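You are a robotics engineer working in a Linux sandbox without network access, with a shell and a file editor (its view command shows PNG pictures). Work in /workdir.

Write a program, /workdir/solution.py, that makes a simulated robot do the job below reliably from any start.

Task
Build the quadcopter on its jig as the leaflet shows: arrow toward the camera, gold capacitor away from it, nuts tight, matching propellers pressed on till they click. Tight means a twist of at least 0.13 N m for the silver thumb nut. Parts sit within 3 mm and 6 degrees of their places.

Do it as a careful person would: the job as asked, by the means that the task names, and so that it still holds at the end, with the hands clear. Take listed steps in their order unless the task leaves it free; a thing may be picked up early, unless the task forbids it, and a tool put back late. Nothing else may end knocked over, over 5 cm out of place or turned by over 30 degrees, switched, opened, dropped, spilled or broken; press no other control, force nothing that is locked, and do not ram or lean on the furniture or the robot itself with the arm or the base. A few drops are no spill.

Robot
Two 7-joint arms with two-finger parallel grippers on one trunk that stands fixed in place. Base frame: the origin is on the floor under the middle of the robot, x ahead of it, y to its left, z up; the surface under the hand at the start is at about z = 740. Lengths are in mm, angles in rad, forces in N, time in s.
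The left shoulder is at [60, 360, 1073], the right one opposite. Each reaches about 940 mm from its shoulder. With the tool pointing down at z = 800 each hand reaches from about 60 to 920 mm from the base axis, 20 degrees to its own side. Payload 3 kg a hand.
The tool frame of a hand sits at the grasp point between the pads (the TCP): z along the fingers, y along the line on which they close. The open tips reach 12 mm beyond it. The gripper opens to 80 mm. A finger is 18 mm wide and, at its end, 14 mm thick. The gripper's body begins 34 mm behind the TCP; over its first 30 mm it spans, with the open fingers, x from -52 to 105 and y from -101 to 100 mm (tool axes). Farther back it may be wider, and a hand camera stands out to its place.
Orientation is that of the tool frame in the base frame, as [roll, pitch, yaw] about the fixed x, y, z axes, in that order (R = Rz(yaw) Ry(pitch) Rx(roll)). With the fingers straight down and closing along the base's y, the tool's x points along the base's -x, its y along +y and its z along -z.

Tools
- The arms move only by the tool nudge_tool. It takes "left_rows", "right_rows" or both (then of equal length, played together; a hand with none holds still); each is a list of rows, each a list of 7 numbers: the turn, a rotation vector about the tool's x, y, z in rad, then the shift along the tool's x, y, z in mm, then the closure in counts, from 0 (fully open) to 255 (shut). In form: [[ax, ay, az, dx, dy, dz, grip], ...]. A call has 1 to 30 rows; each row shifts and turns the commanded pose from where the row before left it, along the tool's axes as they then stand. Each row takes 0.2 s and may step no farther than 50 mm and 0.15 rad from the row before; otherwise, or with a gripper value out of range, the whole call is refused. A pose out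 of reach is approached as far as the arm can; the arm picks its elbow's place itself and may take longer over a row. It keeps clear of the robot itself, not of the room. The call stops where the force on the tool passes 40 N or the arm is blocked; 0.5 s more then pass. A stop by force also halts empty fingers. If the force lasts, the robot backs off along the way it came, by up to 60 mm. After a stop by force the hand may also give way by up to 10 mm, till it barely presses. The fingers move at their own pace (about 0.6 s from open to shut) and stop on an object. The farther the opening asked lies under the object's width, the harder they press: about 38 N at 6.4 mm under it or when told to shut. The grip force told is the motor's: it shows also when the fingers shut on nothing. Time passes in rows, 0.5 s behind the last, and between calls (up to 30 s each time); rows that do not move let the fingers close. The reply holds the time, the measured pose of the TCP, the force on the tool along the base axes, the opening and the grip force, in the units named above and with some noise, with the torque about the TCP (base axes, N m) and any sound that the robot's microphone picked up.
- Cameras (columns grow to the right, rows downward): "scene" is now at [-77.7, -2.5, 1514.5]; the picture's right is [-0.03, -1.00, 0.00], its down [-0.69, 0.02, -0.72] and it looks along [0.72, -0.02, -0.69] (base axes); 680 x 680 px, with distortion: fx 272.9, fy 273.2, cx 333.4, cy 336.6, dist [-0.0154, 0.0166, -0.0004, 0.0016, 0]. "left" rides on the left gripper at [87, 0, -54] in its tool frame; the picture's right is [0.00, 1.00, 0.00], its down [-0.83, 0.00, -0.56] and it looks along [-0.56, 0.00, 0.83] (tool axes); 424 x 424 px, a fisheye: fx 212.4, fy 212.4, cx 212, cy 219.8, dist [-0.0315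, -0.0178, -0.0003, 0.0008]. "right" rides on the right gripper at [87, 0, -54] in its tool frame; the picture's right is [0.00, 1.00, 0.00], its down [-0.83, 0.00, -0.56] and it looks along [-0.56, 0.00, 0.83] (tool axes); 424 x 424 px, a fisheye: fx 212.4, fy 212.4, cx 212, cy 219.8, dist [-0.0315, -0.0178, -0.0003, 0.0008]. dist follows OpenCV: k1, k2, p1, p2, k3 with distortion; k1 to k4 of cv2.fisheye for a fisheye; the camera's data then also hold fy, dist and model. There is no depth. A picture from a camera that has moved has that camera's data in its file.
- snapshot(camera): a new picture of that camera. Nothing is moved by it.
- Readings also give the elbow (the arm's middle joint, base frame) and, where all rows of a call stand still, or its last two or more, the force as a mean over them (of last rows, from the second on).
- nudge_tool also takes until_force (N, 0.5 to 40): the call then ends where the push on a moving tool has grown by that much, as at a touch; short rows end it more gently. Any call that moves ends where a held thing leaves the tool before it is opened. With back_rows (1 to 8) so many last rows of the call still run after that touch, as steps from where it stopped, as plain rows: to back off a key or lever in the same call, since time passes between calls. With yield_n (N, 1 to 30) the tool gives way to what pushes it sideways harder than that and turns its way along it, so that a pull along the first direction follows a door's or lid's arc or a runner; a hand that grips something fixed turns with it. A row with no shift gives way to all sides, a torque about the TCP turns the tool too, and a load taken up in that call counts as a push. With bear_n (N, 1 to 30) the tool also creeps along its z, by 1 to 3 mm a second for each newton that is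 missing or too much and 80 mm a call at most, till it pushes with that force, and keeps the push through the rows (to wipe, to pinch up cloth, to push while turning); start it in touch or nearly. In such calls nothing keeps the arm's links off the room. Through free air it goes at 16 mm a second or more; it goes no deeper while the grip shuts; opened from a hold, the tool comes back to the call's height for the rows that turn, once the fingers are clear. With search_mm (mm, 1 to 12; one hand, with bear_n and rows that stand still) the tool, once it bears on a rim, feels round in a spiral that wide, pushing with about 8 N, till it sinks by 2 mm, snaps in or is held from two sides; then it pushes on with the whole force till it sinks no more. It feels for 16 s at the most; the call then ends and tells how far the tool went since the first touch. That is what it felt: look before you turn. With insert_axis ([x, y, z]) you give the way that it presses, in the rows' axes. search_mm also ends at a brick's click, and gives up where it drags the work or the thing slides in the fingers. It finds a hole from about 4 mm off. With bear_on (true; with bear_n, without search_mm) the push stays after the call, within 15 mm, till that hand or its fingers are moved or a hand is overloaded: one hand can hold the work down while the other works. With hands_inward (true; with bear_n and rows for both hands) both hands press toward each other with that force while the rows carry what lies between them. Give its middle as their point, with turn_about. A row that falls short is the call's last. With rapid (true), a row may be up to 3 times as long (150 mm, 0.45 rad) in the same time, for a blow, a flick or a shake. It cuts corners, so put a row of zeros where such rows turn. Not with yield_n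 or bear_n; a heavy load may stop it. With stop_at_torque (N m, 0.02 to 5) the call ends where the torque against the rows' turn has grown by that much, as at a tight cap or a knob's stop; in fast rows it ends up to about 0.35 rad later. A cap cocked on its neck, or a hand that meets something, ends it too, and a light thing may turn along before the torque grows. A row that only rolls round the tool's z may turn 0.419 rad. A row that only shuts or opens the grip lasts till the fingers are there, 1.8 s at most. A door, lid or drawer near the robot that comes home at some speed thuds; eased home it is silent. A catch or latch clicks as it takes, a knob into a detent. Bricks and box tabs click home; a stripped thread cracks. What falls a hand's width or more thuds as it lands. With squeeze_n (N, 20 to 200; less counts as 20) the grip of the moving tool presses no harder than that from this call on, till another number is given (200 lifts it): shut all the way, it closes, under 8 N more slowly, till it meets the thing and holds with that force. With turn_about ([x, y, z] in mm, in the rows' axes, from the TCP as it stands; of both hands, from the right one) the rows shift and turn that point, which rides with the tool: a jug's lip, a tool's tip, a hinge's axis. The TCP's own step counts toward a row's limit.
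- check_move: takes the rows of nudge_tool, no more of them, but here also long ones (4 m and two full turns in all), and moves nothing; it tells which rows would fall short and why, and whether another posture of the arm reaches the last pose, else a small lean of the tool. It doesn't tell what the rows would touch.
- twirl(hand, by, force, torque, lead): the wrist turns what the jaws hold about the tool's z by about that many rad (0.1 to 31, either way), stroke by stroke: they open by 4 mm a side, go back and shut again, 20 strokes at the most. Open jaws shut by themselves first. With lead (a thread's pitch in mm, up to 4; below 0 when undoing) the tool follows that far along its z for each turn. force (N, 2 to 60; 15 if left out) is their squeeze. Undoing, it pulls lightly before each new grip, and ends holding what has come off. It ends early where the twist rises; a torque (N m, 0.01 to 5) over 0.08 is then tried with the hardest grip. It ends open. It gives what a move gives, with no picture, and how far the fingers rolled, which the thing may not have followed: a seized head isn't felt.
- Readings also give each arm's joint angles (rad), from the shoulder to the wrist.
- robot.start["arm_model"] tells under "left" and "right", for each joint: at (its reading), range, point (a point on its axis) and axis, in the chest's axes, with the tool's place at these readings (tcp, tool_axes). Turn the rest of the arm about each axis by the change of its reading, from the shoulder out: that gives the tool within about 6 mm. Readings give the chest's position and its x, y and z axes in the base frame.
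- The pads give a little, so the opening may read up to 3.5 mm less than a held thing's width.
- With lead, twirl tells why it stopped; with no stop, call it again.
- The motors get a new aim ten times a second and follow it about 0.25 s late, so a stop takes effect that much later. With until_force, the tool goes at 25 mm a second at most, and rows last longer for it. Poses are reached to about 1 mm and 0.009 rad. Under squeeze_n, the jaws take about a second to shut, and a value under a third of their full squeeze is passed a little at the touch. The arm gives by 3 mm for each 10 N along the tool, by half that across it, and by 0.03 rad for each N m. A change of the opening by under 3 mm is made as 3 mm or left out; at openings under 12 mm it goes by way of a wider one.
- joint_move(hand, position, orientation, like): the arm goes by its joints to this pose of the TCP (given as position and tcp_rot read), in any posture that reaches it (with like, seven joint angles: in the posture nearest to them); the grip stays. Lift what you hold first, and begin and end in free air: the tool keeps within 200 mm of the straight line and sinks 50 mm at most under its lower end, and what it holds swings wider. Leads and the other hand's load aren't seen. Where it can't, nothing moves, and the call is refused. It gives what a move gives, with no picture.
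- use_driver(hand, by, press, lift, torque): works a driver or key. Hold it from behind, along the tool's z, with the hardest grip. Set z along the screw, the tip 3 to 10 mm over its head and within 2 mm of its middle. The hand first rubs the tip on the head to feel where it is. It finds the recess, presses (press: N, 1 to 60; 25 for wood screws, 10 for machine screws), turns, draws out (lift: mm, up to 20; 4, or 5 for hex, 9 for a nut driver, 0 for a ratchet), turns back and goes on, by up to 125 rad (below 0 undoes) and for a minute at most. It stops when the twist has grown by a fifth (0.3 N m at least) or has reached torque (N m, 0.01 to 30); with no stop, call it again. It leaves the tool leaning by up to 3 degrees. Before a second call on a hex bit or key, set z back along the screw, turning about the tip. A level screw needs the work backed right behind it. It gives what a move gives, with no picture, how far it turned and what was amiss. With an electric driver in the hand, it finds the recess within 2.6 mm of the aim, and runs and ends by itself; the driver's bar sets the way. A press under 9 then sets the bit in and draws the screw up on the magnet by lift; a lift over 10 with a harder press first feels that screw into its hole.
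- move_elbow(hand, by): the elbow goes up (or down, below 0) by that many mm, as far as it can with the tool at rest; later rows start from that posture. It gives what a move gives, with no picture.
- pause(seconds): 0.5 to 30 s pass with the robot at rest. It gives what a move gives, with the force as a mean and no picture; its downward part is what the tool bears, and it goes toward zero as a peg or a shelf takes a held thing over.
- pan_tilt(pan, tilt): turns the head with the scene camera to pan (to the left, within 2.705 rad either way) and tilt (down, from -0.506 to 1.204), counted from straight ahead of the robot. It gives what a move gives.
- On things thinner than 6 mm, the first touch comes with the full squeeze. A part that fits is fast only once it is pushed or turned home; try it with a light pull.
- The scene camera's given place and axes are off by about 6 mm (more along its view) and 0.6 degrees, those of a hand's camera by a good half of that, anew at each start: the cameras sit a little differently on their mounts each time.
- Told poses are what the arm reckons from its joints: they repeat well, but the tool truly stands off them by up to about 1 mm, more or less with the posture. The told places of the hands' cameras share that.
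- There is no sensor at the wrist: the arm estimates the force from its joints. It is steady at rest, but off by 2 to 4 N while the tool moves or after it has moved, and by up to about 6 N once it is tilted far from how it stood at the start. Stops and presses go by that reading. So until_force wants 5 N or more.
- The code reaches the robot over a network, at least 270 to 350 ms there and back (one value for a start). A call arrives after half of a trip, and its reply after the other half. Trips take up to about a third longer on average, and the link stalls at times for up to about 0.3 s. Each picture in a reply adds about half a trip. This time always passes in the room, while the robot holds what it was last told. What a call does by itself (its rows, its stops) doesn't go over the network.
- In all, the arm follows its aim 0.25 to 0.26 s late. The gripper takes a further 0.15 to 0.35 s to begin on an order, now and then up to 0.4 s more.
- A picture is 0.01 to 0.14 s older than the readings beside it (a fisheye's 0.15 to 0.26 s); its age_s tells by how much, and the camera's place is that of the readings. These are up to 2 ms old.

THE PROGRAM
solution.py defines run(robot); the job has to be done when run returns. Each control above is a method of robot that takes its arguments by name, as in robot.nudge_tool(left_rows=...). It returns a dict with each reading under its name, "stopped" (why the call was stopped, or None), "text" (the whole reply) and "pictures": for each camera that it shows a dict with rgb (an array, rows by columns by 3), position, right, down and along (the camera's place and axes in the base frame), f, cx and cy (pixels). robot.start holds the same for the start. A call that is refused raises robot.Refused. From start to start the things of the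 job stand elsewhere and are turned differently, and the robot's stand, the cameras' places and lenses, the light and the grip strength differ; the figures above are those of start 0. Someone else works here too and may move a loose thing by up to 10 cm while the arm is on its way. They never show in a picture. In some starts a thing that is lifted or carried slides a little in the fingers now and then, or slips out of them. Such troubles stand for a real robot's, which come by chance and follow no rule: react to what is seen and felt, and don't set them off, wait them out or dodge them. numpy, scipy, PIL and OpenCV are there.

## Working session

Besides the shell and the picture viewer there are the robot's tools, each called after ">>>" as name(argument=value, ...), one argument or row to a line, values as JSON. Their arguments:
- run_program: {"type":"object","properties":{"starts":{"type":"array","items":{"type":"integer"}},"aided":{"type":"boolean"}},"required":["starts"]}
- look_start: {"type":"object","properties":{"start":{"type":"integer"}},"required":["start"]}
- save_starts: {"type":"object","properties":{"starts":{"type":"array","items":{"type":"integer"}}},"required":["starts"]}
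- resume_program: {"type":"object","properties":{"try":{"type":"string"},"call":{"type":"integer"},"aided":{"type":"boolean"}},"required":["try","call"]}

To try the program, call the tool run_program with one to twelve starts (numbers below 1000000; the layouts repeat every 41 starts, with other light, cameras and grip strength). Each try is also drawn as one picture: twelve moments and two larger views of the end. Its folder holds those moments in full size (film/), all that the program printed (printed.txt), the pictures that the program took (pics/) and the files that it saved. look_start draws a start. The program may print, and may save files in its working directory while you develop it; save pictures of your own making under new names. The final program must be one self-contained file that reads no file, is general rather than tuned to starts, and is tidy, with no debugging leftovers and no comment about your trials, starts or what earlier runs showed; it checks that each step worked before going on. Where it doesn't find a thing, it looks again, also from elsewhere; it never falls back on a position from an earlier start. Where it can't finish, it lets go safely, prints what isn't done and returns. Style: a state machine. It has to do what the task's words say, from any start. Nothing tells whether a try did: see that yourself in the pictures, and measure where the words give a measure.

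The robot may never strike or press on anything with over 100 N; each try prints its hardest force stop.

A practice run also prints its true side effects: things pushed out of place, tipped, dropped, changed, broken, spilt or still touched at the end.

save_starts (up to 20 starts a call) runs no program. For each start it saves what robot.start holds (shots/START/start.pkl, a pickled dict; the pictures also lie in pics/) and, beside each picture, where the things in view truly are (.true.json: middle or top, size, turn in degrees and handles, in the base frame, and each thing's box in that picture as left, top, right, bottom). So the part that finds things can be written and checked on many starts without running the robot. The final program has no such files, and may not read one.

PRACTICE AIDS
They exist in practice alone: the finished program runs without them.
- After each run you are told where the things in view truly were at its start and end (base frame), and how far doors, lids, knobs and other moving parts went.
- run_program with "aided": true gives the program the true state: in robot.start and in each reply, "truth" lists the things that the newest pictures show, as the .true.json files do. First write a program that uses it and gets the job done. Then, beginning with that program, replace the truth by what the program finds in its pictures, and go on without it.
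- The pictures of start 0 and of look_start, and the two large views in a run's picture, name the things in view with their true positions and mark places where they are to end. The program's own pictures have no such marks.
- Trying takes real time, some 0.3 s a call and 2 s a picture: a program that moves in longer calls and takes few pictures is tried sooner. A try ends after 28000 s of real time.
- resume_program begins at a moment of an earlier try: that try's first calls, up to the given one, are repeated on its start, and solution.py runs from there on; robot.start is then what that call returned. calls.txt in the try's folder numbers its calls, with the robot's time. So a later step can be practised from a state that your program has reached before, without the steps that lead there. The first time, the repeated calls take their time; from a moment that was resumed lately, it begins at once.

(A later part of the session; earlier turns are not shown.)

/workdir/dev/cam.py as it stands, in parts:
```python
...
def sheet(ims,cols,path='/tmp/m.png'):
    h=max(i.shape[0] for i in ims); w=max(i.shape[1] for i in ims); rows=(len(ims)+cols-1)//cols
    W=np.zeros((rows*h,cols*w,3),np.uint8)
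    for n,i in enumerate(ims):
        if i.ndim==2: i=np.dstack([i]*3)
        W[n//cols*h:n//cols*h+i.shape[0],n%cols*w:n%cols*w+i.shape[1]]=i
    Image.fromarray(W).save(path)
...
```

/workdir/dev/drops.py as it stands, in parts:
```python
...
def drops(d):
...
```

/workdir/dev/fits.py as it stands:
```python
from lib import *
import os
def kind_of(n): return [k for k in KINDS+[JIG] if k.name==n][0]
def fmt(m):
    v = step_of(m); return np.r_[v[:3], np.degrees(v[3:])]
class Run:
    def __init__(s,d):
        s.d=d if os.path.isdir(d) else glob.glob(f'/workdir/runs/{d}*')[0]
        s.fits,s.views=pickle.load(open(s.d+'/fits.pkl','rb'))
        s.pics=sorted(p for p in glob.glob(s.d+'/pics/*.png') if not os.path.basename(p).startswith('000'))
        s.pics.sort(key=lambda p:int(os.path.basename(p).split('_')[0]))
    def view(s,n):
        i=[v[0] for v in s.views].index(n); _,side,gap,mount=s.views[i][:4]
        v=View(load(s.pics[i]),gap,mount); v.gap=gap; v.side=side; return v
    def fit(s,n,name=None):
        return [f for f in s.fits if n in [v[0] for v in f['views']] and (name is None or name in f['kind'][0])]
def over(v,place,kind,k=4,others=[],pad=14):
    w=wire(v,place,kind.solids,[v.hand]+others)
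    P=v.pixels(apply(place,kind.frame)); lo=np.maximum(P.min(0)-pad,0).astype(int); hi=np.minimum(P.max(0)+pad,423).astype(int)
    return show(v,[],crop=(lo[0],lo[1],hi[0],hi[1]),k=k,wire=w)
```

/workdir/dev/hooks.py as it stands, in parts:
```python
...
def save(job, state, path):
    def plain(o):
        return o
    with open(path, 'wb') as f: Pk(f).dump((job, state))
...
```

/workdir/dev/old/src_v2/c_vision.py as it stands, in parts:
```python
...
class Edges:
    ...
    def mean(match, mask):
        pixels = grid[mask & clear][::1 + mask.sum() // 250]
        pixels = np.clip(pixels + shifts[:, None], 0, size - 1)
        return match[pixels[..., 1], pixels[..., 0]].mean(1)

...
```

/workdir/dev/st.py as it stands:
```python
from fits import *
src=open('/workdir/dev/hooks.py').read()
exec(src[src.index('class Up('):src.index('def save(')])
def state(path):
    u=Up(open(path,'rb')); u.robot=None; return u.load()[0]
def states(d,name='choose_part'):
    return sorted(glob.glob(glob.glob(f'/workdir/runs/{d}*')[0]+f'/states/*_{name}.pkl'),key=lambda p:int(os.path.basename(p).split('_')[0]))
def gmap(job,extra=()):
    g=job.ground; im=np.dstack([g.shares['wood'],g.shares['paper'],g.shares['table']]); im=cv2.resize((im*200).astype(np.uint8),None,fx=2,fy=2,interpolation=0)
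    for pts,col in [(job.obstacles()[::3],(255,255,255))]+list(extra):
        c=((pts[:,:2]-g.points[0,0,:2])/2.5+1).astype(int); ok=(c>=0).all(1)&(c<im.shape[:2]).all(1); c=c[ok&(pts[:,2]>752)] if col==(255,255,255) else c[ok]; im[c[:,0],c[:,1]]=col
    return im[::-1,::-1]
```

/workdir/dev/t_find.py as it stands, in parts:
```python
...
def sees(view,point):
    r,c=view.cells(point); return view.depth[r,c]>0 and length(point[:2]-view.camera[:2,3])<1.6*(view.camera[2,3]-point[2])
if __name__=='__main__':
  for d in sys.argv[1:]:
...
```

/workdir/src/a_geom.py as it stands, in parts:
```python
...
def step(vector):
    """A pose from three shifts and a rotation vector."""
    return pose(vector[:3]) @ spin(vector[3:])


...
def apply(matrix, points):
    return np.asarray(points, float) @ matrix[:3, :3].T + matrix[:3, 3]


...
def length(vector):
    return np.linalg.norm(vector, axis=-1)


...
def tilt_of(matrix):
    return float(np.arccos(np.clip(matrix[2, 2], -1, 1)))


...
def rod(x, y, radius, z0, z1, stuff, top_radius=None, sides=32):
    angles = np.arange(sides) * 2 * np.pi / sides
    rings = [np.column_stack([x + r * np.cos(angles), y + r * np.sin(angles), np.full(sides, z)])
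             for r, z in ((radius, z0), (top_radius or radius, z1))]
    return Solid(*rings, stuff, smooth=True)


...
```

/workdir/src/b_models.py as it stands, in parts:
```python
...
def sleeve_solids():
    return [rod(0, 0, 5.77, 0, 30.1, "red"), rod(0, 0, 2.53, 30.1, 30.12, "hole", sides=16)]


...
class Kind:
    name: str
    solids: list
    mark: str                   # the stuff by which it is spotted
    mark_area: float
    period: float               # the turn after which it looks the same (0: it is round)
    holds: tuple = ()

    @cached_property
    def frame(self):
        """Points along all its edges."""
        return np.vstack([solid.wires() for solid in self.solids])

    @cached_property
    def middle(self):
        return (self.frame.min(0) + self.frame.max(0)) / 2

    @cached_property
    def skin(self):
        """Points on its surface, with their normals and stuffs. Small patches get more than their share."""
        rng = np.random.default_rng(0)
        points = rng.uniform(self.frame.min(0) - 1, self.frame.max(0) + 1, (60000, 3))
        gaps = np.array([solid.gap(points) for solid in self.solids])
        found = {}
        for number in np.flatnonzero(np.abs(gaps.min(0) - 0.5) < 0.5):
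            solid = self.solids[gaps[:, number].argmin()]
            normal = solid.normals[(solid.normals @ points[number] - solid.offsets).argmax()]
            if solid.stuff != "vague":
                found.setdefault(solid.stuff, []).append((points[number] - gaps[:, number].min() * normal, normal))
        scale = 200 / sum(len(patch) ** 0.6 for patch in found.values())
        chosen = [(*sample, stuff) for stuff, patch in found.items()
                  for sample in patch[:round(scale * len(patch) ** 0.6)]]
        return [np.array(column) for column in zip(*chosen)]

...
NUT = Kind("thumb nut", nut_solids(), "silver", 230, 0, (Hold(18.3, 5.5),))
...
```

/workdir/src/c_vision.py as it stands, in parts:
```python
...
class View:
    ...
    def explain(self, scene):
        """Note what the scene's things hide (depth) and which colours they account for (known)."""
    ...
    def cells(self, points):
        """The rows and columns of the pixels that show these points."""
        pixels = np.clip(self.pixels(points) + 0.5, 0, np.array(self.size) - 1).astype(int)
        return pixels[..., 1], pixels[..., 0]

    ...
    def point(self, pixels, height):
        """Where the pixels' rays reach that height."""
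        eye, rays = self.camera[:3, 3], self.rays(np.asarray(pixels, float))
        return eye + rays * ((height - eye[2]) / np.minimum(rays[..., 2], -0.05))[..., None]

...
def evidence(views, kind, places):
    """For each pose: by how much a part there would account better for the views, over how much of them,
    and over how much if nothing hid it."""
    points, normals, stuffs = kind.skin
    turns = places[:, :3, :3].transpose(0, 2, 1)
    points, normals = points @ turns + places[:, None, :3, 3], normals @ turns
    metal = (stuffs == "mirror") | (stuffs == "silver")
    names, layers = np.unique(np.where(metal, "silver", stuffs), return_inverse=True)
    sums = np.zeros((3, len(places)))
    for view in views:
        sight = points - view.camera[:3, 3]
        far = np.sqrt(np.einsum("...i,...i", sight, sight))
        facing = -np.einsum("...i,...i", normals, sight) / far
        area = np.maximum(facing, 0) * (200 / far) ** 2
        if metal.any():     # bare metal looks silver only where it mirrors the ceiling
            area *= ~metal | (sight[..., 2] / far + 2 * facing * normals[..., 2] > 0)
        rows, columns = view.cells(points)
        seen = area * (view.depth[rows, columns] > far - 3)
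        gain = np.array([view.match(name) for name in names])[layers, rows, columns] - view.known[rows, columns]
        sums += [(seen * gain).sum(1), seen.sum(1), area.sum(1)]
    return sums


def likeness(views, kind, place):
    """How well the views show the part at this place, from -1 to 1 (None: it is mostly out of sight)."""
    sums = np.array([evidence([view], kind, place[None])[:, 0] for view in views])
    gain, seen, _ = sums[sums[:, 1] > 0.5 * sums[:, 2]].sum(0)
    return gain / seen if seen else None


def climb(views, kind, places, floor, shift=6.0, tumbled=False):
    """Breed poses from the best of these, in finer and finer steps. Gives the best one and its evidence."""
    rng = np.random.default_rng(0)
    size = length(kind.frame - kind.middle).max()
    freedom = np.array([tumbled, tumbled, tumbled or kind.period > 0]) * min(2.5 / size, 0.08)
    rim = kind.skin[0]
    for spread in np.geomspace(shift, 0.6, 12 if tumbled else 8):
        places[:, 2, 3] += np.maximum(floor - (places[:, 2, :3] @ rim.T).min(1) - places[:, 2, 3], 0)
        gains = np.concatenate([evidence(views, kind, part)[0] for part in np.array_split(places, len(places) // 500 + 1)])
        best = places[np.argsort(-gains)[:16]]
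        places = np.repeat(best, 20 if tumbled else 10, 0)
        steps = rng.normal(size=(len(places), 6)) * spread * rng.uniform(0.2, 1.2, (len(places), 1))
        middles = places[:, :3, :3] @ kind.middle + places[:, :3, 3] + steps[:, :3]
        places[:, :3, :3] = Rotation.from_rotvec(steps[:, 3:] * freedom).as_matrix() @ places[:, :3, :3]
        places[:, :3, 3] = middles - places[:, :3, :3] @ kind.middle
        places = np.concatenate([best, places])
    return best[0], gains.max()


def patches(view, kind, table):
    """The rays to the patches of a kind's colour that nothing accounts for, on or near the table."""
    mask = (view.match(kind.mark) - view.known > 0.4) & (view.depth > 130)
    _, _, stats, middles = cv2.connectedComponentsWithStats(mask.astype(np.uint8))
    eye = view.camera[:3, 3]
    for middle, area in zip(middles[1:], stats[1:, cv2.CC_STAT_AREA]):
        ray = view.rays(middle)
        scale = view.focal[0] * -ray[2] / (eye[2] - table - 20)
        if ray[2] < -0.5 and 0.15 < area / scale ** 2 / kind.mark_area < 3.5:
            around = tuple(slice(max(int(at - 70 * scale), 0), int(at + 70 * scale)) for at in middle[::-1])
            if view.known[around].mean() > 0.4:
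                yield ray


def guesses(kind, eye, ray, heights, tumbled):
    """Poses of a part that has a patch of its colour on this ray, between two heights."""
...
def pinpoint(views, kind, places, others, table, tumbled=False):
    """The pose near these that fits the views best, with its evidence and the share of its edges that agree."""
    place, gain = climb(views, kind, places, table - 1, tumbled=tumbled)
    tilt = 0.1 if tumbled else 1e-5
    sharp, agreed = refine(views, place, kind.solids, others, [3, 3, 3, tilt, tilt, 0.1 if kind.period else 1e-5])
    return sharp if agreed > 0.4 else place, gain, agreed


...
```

View /tmp/m.png

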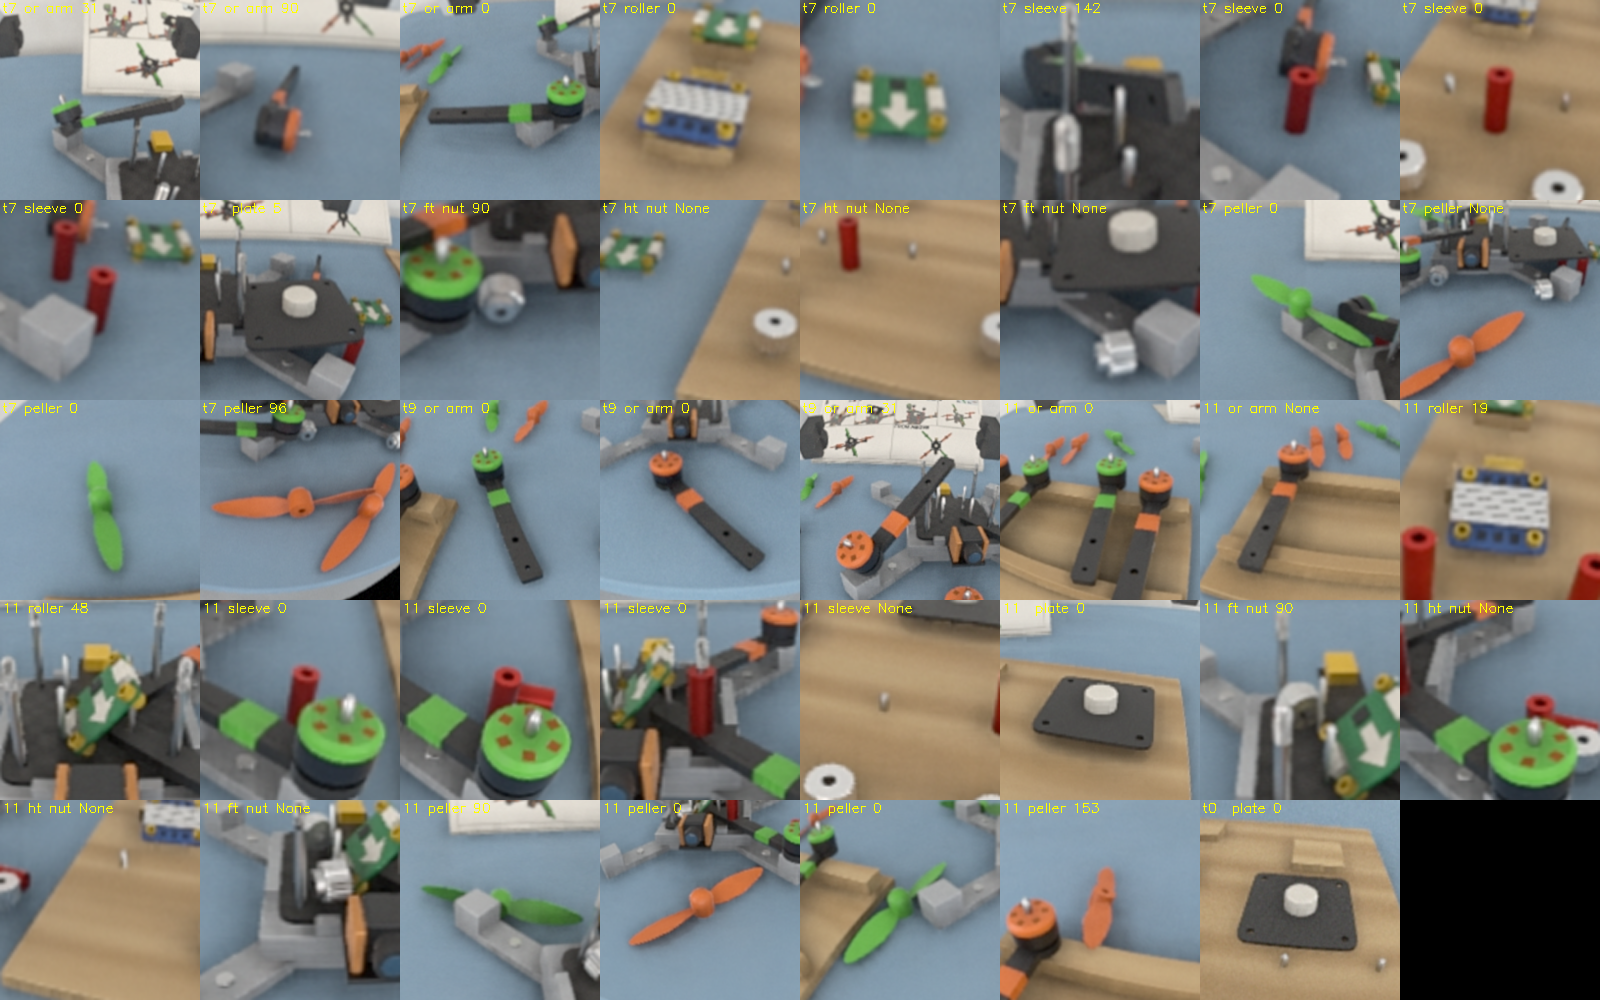

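```bash
cd /workdir/dev; python3 - <<'P'
s=open('t_find.py').read()
s=s.replace("length(point[:2]-view.camera[:2,3])<1.6*(view.camera[2,3]-point[2])","length(point-view.camera[:3,3])<450")
open('t_find.py','w').write(s)
P
sed -i 's/if ray\[2\] < -0.5 and/if ray[2] < -0.4 and/' ../src/c_vision.py
export OMP_NUM_THREADS=1; (python3 t_find.py 012_start0 012_start2 012_start3 012_start4  > /tmp/a.txt &  python3 t_find.py 012_start6 012_start8 014_start7 014_start9 014_start11 > /tmp/b.txt; wait); cat /tmp/a.txt /tmp/b.txt
```

```text
012_start0 24s grmot 57/76/1 56/77/1 | ormot 43/81/1 43/75/1 | grpro 93/99/2 90/96/1 | orpro 69/100/2 71/99/2 | topla 72/100/1 | spcon 33/71/2 | flcon 29/61/23 | resle 64/88/3 62/87/2 61/90/1 64/91/1 | thnut 59/100/1 62/100/1 65/100/1 66/100/0
   rej thumb nut [ 598. -334.  798.] l0.24 a0.45 e114 nv2
012_start2 21s grmot 53/88/1 54/84/1 | ormot 49/86/1 40/84/1 | grpro 84/88/9 86/96/1 | orpro 69/98/1 68/100/2 | topla 62/96/1 | spcon 42/79/1 | flcon 45/68/15 | resle 60/80/3 64/83/2 53/85/2 59/85/1 | thnut 63/100/1 62/100/1 60/100/1 65/100/2
012_start3 24s grmot 56/81/1 60/83/1 | ormot 50/88/1 49/83/1 | grpro 93/99/1 89/100/3 | orpro 74/99/2 72/100/2 | topla 74/99/2 | spcon 32/69/2 | flcon 23/70/2 | resle 63/76/2 55/74/2 55/83/4 63/90/4 | thnut 62/95/1 60/98/1 61/100/1 63/100/0
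012_start4 23s grmot 56/79/2 54/84/2 | ormot 49/87/2 43/81/1 | grpro 92/99/4 88/95/1 | orpro 74/97/2 63/98/2 | topla 74/100/2 | spcon 35/77/2 | flcon 29/77/11 | resle 65/90/4 60/83/4 61/93/2 65/88/2 | thnut 61/100/2 57/100/2 62/100/2 65/100/1
012_start6 23s grmot 49/76/2 55/79/2 | ormot 46/77/2 37/73/2 | grpro 85/97/3 87/94/2 | orpro 75/98/3 75/99/3 | topla 70/100/1 | spcon 34/74/1 | flcon 38/84/14 | resle 71/84/3 66/92/3 61/88/2 60/88/1 | thnut 60/100/1 62/98/1 59/100/1 61/100/0
012_start8 19s grmot 52/84/1 51/85/2 | ormot 45/86/1 40/82/2 | grpro 89/99/2 91/97/2 | orpro 73/100/2 74/98/3 | topla 76/91/3 | spcon 38/73/2 | flcon 38/68/1 | resle 58/84/1 60/78/1 49/66/3 52/63/2 | thnut 67/100/0 65/100/0 63/100/0 61/100/1
014_start7 24s grmot 51/79/1 46/76/2 | ormot 42/74/1 30/74/2 | grpro 90/95/1 90/94/2 | orpro 73/99/1 71/96/1 | topla 73/98/2 | spcon 37/74/2 | flcon 31/72/12 | resle 59/80/4 66/83/2 61/85/2 57/85/1 | thnut 62/100/0 63/97/0 67/100/0 65/100/1
014_start9 23s grmot 57/88/1 50/85/1 | ormot 49/84/1 48/76/12 | grpro 90/96/2 83/92/2 | orpro 72/99/1 67/97/2 | topla 72/99/1 | spcon 37/77/1 | flcon 29/73/1 | resle 56/75/1 48/73/1 59/88/4 59/76/3 | thnut 64/100/0 63/100/0 62/100/0 63/100/1
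014_start11 23s grmot 50/79/1 54/80/1 | ormot 42/84/2 38/79/2 | grpro 86/94/3 90/97/2 | orpro 72/100/2 69/97/2 | topla 74/100/1 | spcon 37/76/1 | flcon 28/60/15 | resle 62/90/3 57/86/3 61/89/1 67/91/1 | thnut 63/100/1 61/100/0 64/100/1
```

```bash
cd /workdir/dev; cat > t_drop.py <<'P'
from t_find import *
from drops import drops
from st import state,states
def cases(runs):
    for d in runs:
        for (r,name,at,ns,t,ind),sp in zip(drops(d),states(d,'dropped')):
            job=state(sp); yield d,r,name,at,ns,t,job
if __name__=='__main__':
  ims=[]; sel=sys.argv[1].split(',')
  for d,r,name,at,ns,t,job in cases(sys.argv[2:]):
    k=job.step.kind
    if not any(s in k.name for s in sel): continue
    views=[r.view(n) for n in ns]; scene=[(x.place,x.kind.solids) for x in [job.jig]+[s.part for s in job.steps if s.part]+job.loose]; t0=time.time()
    for v in views: v.explain(scene)
    res=[]
    for v in views:
        for ray in list(patches(v,k,job.table)):
            eye=v.camera[:3,3]; pt=eye+ray*(job.table+20-eye[2])/ray[2]
            if length(pt[:2]-at[:2])>170 or any(length(np.cross(apply(p,k.middle)-eye,ray))<k.mark_area**.5/2 for _,p,*_ in res): continue
            vs=[w for w in views if sees(w,pt)] or [v]
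            for tum in (False,True):
                p,g,a=pinpoint(vs,k,guesses(k,eye,ray,(job.table,job.table+70),tum),scene,job.table,tum); res.append((g,p,a,likeness(vs,k,p) or 0,tum))
    if not res: print(d[-2:],name,'none',t and t['centre']); continue
    out=[]
    for tum in (False,True):
        g,p,a,l,_=max([x for x in res if x[4]==tum],key=lambda x:x[0]); c=apply(p,k.middle)
        out.append(f'g{g:.0f} l{l:.2f} a{a:.2f} tilt{np.degrees(tilt_of(p)):.0f} '+(f'e{length(c-t["centre"]):.0f}' if t else str(c.round())))
    print(d[-2:],name[-11:],'T',t and t['tilt'],'|',' | '.join(out),f'n{len(res)//2} {time.time()-t0:.0f}s',flush=True)
    v=max(views,key=lambda w:evidence([w],k,p[None])[1,0])
    try: im=cv2.resize(over(v,p,k,k=4,pad=8),(200,200)); cv2.putText(im,f'{d[-2:]} {np.degrees(tilt_of(p)):.0f}',(2,12),0,.45,(255,255,0),1); ims.append(im)
    except Exception as e: pass
  sheet(ims,7,'/tmp/m%s.png'%sel[0][0])
P
export OMP_NUM_THREADS=1; R="014_start7 014_start9 014_start11 012_start0"; (python3 t_drop.py arm,controller,plate $R > /tmp/a.txt 2>&1 &  python3 t_drop.py sleeve,nut,prop $R > /tmp/b.txt 2>&1; wait); cat /tmp/a.txt /tmp/b.txt; python3 -c "
from PIL import Image
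a,b=Image.open('/tmp/ma.png'),Image.open('/tmp/ms.png'); c=Image.new('RGB',(1400,a.height+b.height)); c.paste(a,(0,0)); c.paste(b,(0,a.height)); c.save('/tmp/m.png')"
```

```text
t7 t motor arm T 31 | g23 l0.10 a0.20 tilt0 e22 | g681857 l0.83 a0.02 tilt52 e169 n9 8s
t7 t motor arm T 90 | g-1 l-0.01 a0.25 tilt0 e12 | g372018 l0.69 a0.07 tilt62 e285 n5 7s
t7 t motor arm T 0 | g200 l0.61 a0.88 tilt0 e1 | g762152 l0.83 a0.04 tilt93 e164 n8 10s
t7  controller T 0 | g138 l0.43 a0.77 tilt0 e1 | g139 l0.43 a0.77 tilt0 e1 n5 6s
t7  controller T 0 | g117 l0.49 a0.87 tilt0 e2 | g118 l0.49 a0.88 tilt1 e2 n1 2s
t7 top plate T 5 | g242 l0.74 a0.63 tilt0 e2 | g1141 l0.57 a0.07 tilt111 e101 n3 4s
t9 t motor arm T 0 | g178 l0.65 a0.90 tilt0 e1 | g4303979 l0.76 a0.03 tilt50 e146 n6 8s
t9 t motor arm T 0 | g154 l0.54 a0.93 tilt0 e1 | g176662 l0.79 a0.03 tilt93 e132 n6 8s
t9 t motor arm T 31 | g136 l0.52 a0.95 tilt0 e134 | g4100047 l0.80 a0.04 tilt73 e126 n15 19s
11 t motor arm T 0 | g215 l0.61 a0.80 tilt0 e2 | g850672 l0.46 a0.00 tilt73 e154 n7 9s
11 t motor arm T None | g168 l0.49 a0.83 tilt0 [678. 361. 776.] | g678647 l0.76 a0.16 tilt118 [493. 339. 848.] n7 9s
11  controller T 19 | g116 l0.39 a0.44 tilt0 e4 | g154 l0.49 a0.83 tilt19 e1 n4 5s
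11  controller T 48 | g15 l0.08 a0.16 tilt0 e19 | g96 l0.34 a0.79 tilt47 e1 n2 3s
11 top plate T 0 | g212 l0.77 a0.97 tilt0 e1 | g77308 l0.15 a0.07 tilt77 e170 n6 7s
t0 top plate T 0 | g292 l0.75 a1.00 tilt0 e1 | g292 l0.75 a1.00 tilt0 e1 n11 15s
t7 left sleeve T 142 | g68 l0.43 a0.23 tilt0 e160 | g230 l0.42 a0.14 tilt30 e170 n2 1s
t7 ight sleeve T 0 | g112 l0.48 a0.68 tilt0 e1 | g126 l0.63 a0.81 tilt180 e1 n6 6s
t7 ight sleeve T 0 | g150 l0.62 a0.72 tilt0 e1 | g176 l0.86 a0.94 tilt179 e1 n4 4s
t7 left sleeve T 0 | g95 l0.46 a0.65 tilt0 e41 | g112 l0.65 a0.85 tilt179 e41 n6 6s
t7 ar left nut T 90 | g107 l0.61 a0.57 tilt0 e123 | g149 l0.60 a0.32 tilt41 e119 n11 12s
t7 r right nut T None | g165 l0.65 a0.99 tilt0 [ 655. -240.  755.] | g213 l0.65 a0.18 tilt43 [ 515. -205.  797.] n17 17s
t7 r right nut T None | g166 l0.65 a1.00 tilt0 [ 613. -351.  755.] | g169 l0.66 a1.00 tilt2 [ 614. -351.  755.] n6 6s
t7 ar left nut T None | g123 l0.63 a0.53 tilt0 [720. -75. 776.] | g158 l0.66 a0.37 tilt39 [716. -75. 776.] n14 13s
t7 t propeller T 0 | g70 l0.84 a0.73 tilt0 e9 | g94 l0.61 a0.15 tilt61 e61 n1 0s
t7 t propeller T None | g227 l0.82 a0.99 tilt0 [582.   2. 749.] | g226 l0.82 a0.99 tilt1 [582.   2. 749.] n3 3s
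t7 t propeller T 0 | g220 l0.94 a0.98 tilt0 e2 | g212 l0.89 a0.95 tilt180 e9 n1 1s
t7 t propeller T 96 | g209 l0.78 a0.98 tilt0 e57 | g9330 l0.89 a0.01 tilt61 e143 n5 5s
11 left sleeve T 0 | g79 l0.41 a0.71 tilt0 e1 | g97 l0.58 a0.84 tilt179 e1 n1 1s
11 ight sleeve T 0 | g101 l0.43 a0.46 tilt0 e5 | g183 l0.80 a0.73 tilt94 e23 n1 1s
11 ight sleeve T 0 | g91 l0.46 a0.55 tilt0 e71 | g129 l0.75 a0.55 tilt108 e88 n2 2s
11 left sleeve T None | g136 l0.61 a0.82 tilt0 [ 679. -354.  762.] | g158 l0.83 a0.98 tilt180 [ 679. -354.  762.] n1 1s
11 ar left nut T 90 | g132 l0.43 a0.17 tilt0 e40 | g141 l0.44 a0.17 tilt12 e40 n11 13s
11 r right nut T None | g146 l0.64 a0.98 tilt0 [ 700. -115.  746.] | g149 l0.62 a0.99 tilt4 [ 700. -115.  746.] n9 9s
11 r right nut T None | g187 l0.67 a0.14 tilt0 [ 517. -166.  786.] | g238 l0.68 a0.13 tilt43 [ 516. -164.  794.] n11 11s
11 ar left nut T None | g98 l0.29 a0.45 tilt0 [723.  17. 770.] | g117 l0.40 a0.47 tilt27 [725.  17. 769.] n9 9s
11 t propeller T 90 | g7 l0.00 a0.00 tilt0 e135 | g2193 l0.65 a0.00 tilt124 e174 n1 0s
11 t propeller T 0 | g221 l0.82 a0.99 tilt0 e1 | g220 l0.82 a0.99 tilt1 e2 n1 1s
11 t propeller T 0 | g200 l0.94 a1.00 tilt0 e2 | g199 l0.91 a0.94 tilt178 e9 n4 4s
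11 t propeller T 153 | g117 l0.51 a0.44 tilt0 e5 | g190 l0.80 a0.98 tilt154 e2 n2 2s
```

View /tmp/m.png

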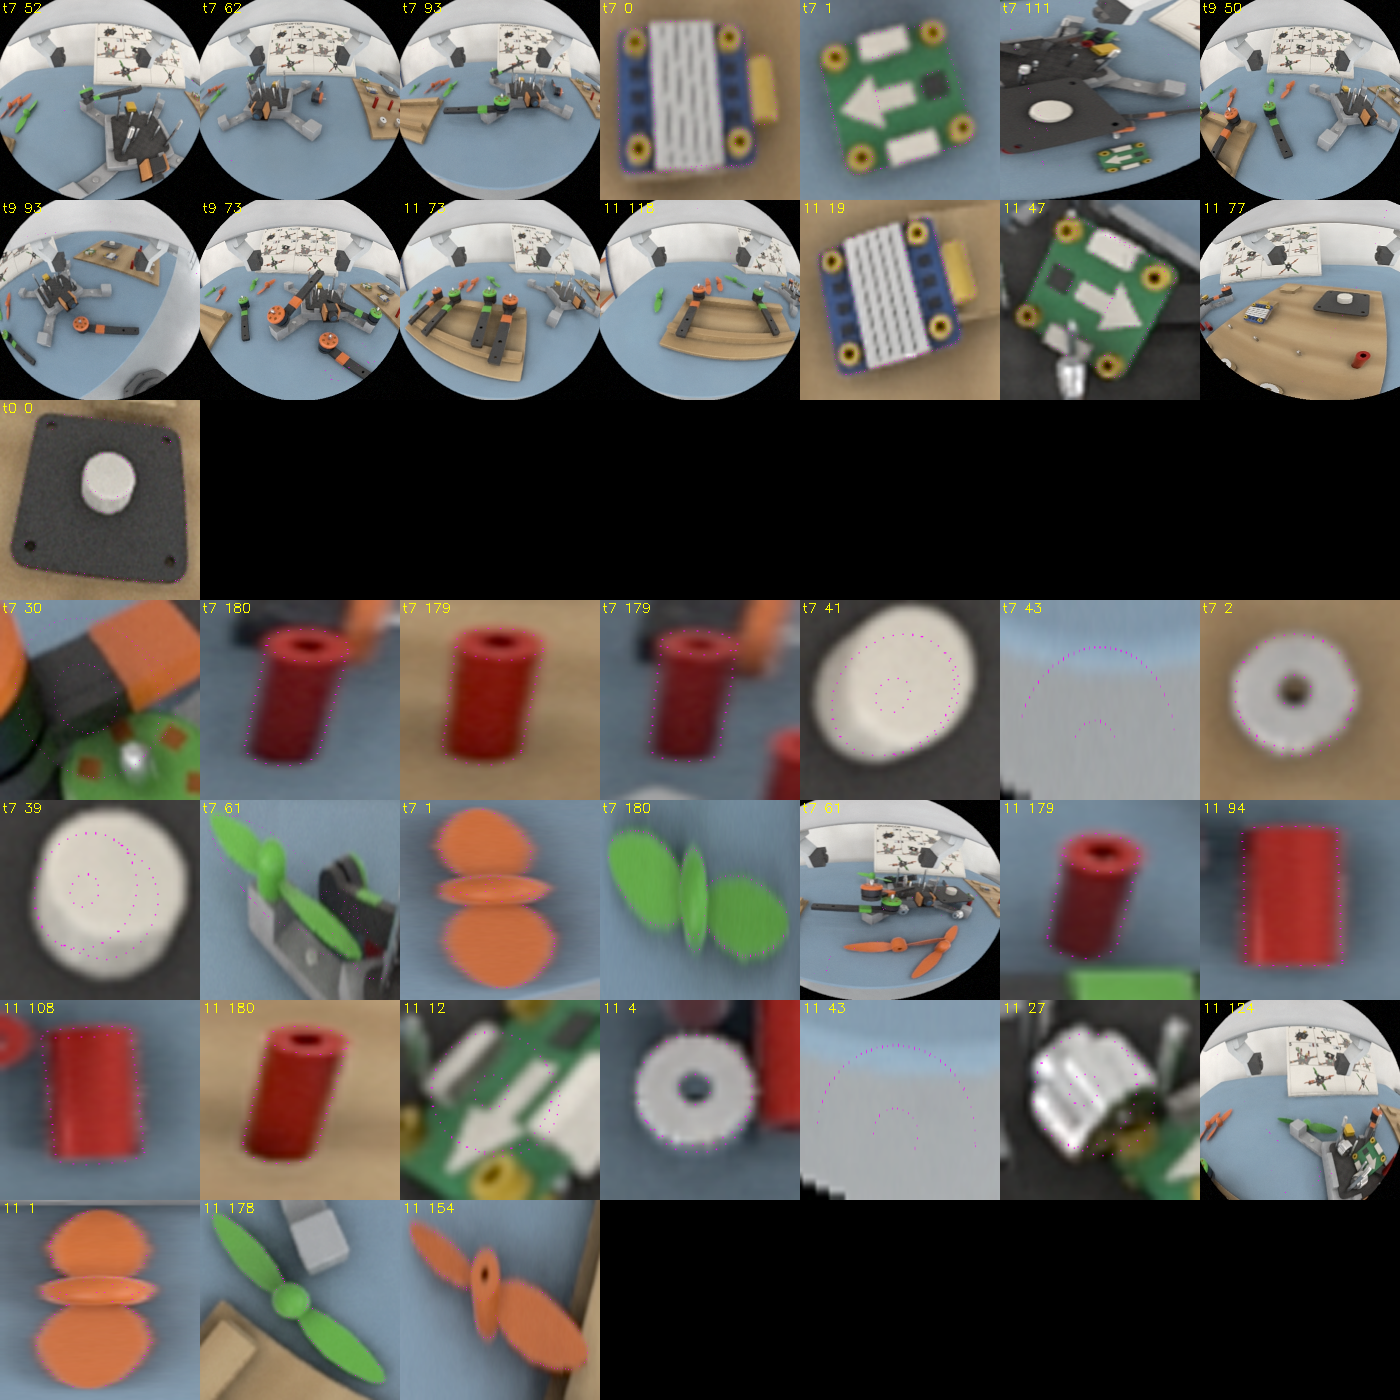

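```bash
cd /workdir; python3 - <<'P'
p='/workdir/src/c_vision.py'; s=open(p).read()
s=s.replace("area = np.maximum(facing, 0) * (200 / far) ** 2","area = np.maximum(facing, 0) * (200 / np.maximum(far.mean(1, keepdims=True), 80)) ** 2")
s=s.replace('''        places[:, 2, 3] += np.maximum(floor - (places[:, 2, :3] @ rim.T).min(1) - places[:, 2, 3], 0)
''','''        heights = places[:, 2, :3] @ kind.skin[0].T
        places[:, 2, 3] = np.maximum(np.minimum(places[:, 2, 3], floor + 105 - heights.max(1)), floor - heights.min(1))
''').replace("    rim = kind.skin[0]\n","")
s=s.replace('''def climb(''','''def stands_alone(views, kind, place):
    """Whether what lies round the part is accounted for, so that it isn't just a piece of something larger."""
    angles = np.linspace(0, 2 * np.pi, 40)
    ring = apply(place, kind.middle) + (kind.size + 6) * np.column_stack([np.cos(angles), np.sin(angles), 0 * angles])
    known = np.concatenate([view.known[view.cells(ring)][view.depth[view.cells(ring)] > 100] for view in views])
    return known.sum() > 0.55 * len(known)


def climb(''')
s=s.replace("    size = length(kind.frame - kind.middle).max()\n","").replace("min(2.5 / size, 0.08)","min(2.5 / kind.size, 0.08)")
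open(p,'w').write(s)
p='/workdir/src/b_models.py'; s=open(p).read()
s=s.replace('''if solid.stuff != "vague":''','''if solid.stuff not in ("vague", "hole"):''')
s=s.replace('''    @cached_property
    def skin(self):''','''    @cached_property
    def size(self):
        return length(self.frame - self.middle).max()

    @cached_property
    def skin(self):''')
s=s.replace('''    return [rod(0, 0, 5.77, 0, 30.1, "red"), rod(0, 0, 2.53, 30.1, 30.12, "hole", sides=16)]''','''    return [rod(0, 0, 5.77, 0, 30.1, "red")] + [rod(0, 0, 2.53, z, z + 0.02, "hole", sides=16) for z in (-0.02, 30.1)]''')
open(p,'w').write(s)
p='/workdir/dev/t_drop.py'; s=open(p).read()
s=s.replace('''  for d,r,name,at,ns,t,job in cases(sys.argv[2:]):
    k=job.step.kind
    if not any(s in k.name for s in sel): continue
''','''  extra=[]; last=None
  for d,r,name,at,ns,t,job in cases(sys.argv[2:]):
    k=job.step.kind
    if d!=last: extra=[]; last=d
    if not any(s in k.name for s in sel): continue
''').replace("+job.loose]; t0","+job.loose]+extra; t0")
s=s.replace("; res.append((g,p,a,likeness(vs,k,p) or 0,tum))","; res.append((g*stands_alone(vs,k,p),p,a,likeness(vs,k,p) or 0,tum))")
s=s.replace("    v=max(views,key","    if a>.45 or k is NUT: extra.append((p,k.solids))\n    v=max(views,key")
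s=s.replace("im=cv2.resize(over(v,p,k,k=4,pad=8),(200,200))","im=over(v,p,k,k=4,pad=8); f=200/max(im.shape); im=cv2.resize(im,None,fx=f,fy=f,interpolation=cv2.INTER_AREA)[:200,:200].copy()")
s=s.replace("'/tmp/m%s.png'%sel[0][0]","'/tmp/m%s.png'%sys.argv[2][-1]")
open(p,'w').write(s)
P
cd dev; export OMP_NUM_THREADS=1; (python3 t_drop.py ' ' 014_start7 014_start9 > /tmp/a.txt 2>&1 &  python3 t_drop.py ' ' 014_start11 > /tmp/b.txt 2>&1; wait); cat /tmp/a.txt /tmp/b.txt; python3 -c "
from PIL import Image
a,b=Image.open('/tmp/m7.png'),Image.open('/tmp/m1.png'); c=Image.new('RGB',(1400,a.height+b.height)); c.paste(a,(0,0)); c.paste(b,(0,a.height)); c.save('/tmp/m.png')"
```

```text
t7 t motor arm T 31 | g27 l0.14 a0.21 tilt0 e23 | g88 l0.48 a0.86 tilt31 e1 n9 8s
t7 t motor arm T 90 | g-2 l-0.02 a0.24 tilt0 e14 | g45 l0.43 a0.86 tilt90 e2 n5 6s
t7 t motor arm T 0 | g180 l0.61 a0.88 tilt0 e1 | g183 l0.60 a0.88 tilt1 e1 n8 10s
t7  controller T 0 | g127 l0.42 a0.77 tilt0 e1 | g127 l0.42 a0.77 tilt0 e1 n5 6s
t7  controller T 0 | g116 l0.52 a0.87 tilt0 e2 | g116 l0.52 a0.88 tilt1 e2 n1 2s
t7 left sleeve T 142 | g27 l0.50 a0.23 tilt0 e127 | g133 l0.52 a0.18 tilt127 e172 n2 1s
t7 ight sleeve T 0 | g93 l0.52 a0.68 tilt0 e1 | g112 l0.56 a0.64 tilt179 e1 n3 3s
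t7 ight sleeve T 0 | g151 l0.79 a0.71 tilt0 e1 | g166 l0.83 a0.71 tilt179 e1 n1 1s
t7 left sleeve T 0 | g70 l0.49 a0.66 tilt0 e2 | g94 l0.50 a0.66 tilt176 e3 n4 4s
t7 top plate T 5 | g205 l0.67 a0.66 tilt0 e2 | g208 l0.65 a0.90 tilt5 e2 n2 3s
t7 ar left nut T 90 | g92 l0.43 a0.43 tilt0 e3 | g116 l0.39 a0.63 tilt25 e4 n9 10s
t7 r right nut T None | g164 l0.73 a0.99 tilt0 [ 655. -240.  755.] | g165 l0.70 a0.99 tilt2 [ 655. -240.  755.] n4 4s
t7 r right nut T None | g164 l0.73 a1.00 tilt0 [ 613. -351.  755.] | g167 l0.70 a0.99 tilt3 [ 614. -351.  754.] n3 3s
t7 ar left nut T None | g93 l0.33 a0.51 tilt0 [654. -64. 746.] | g127 l0.48 a0.57 tilt23 [656. -64. 745.] n4 4s
t7 t propeller T 0 | g55 l0.71 a0.77 tilt0 e13 | g60 l0.65 a0.25 tilt62 e40 n1 0s
t7 t propeller T None | g222 l0.82 a0.99 tilt0 [582.   2. 749.] | g219 l0.81 a0.99 tilt1 [582.   2. 749.] n3 4s
t7 t propeller T 0 | g204 l0.93 a0.98 tilt0 e2 | g195 l0.89 a0.95 tilt180 e9 n1 1s
t7 t propeller T 96 | g64 l0.24 a0.18 tilt0 e8 | g120 l0.54 a0.90 tilt97 e0 n5 6s
t9 t motor arm T 0 | g145 l0.62 a0.90 tilt0 e1 | g145 l0.62 a0.90 tilt1 e1 n6 7s
t9 t motor arm T 0 | g129 l0.52 a0.92 tilt0 e1 | g129 l0.51 a0.92 tilt1 e1 n7 8s
t9 t motor arm T 31 | g51 l0.17 a0.23 tilt0 e17 | g140 l0.34 a0.90 tilt30 e1 n8 10s
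11 t motor arm T 0 | g180 l0.59 a0.80 tilt0 e2 | g182 l0.59 a0.80 tilt1 e2 n7 8s
11 t motor arm T None | g137 l0.46 a0.83 tilt0 [678. 361. 776.] | g137 l0.46 a0.83 tilt0 [678. 361. 776.] n7 9s
11  controller T 19 | g110 l0.44 a0.39 tilt0 e4 | g144 l0.49 a0.83 tilt19 e1 n4 5s
11  controller T 48 | g12 l0.07 a0.15 tilt0 e21 | g88 l0.33 a0.79 tilt47 e1 n2 3s
11 left sleeve T 0 | g66 l0.44 a0.71 tilt0 e1 | g88 l0.52 a0.71 tilt179 e1 n1 1s
11 ight sleeve T 0 | g42 l0.24 a0.48 tilt0 e1 | g150 l0.71 a0.80 tilt89 e23 n1 1s
11 ight sleeve T 0 | g13 l0.07 a0.57 tilt0 e71 | g16 l0.17 a0.24 tilt142 e70 n1 1s
11 left sleeve T None | g133 l0.76 a0.82 tilt0 [ 679. -354.  762.] | g149 l0.79 a0.81 tilt179 [ 679. -354.  762.] n1 1s
11 top plate T 0 | g196 l0.76 a0.97 tilt0 e1 | g198 l0.76 a0.97 tilt0 e1 n6 7s
11 ar left nut T 90 | g87 l0.30 a0.51 tilt0 e4 | g104 l0.43 a0.51 tilt19 e4 n6 7s
11 r right nut T None | g147 l0.72 a0.96 tilt0 [ 700. -115.  746.] | g149 l0.73 a0.98 tilt4 [ 700. -115.  746.] n6 6s
11 r right nut T None | g158 l0.73 a1.00 tilt0 [ 653. -220.  755.] | g159 l0.73 a0.99 tilt3 [ 653. -220.  755.] n10 10s
11 ar left nut T None | g97 l0.33 a0.50 tilt0 [723.  17. 769.] | g125 l0.51 a0.53 tilt17 [724.  18. 769.] n4 4s
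11 t propeller T 90 | g28 l0.64 a0.38 tilt0 e57 | g39 l0.62 a0.64 tilt123 e3 n1 0s
11 t propeller T 0 | g216 l0.81 a0.99 tilt0 e1 | g210 l0.82 a0.99 tilt1 e2 n1 2s
11 t propeller T 0 | g191 l0.94 a1.00 tilt0 e2 | g197 l0.91 a0.94 tilt178 e9 n1 1s
11 t propeller T 153 | g115 l0.47 a0.44 tilt0 e5 | g173 l0.78 a0.98 tilt154 e2 n1 1s
```

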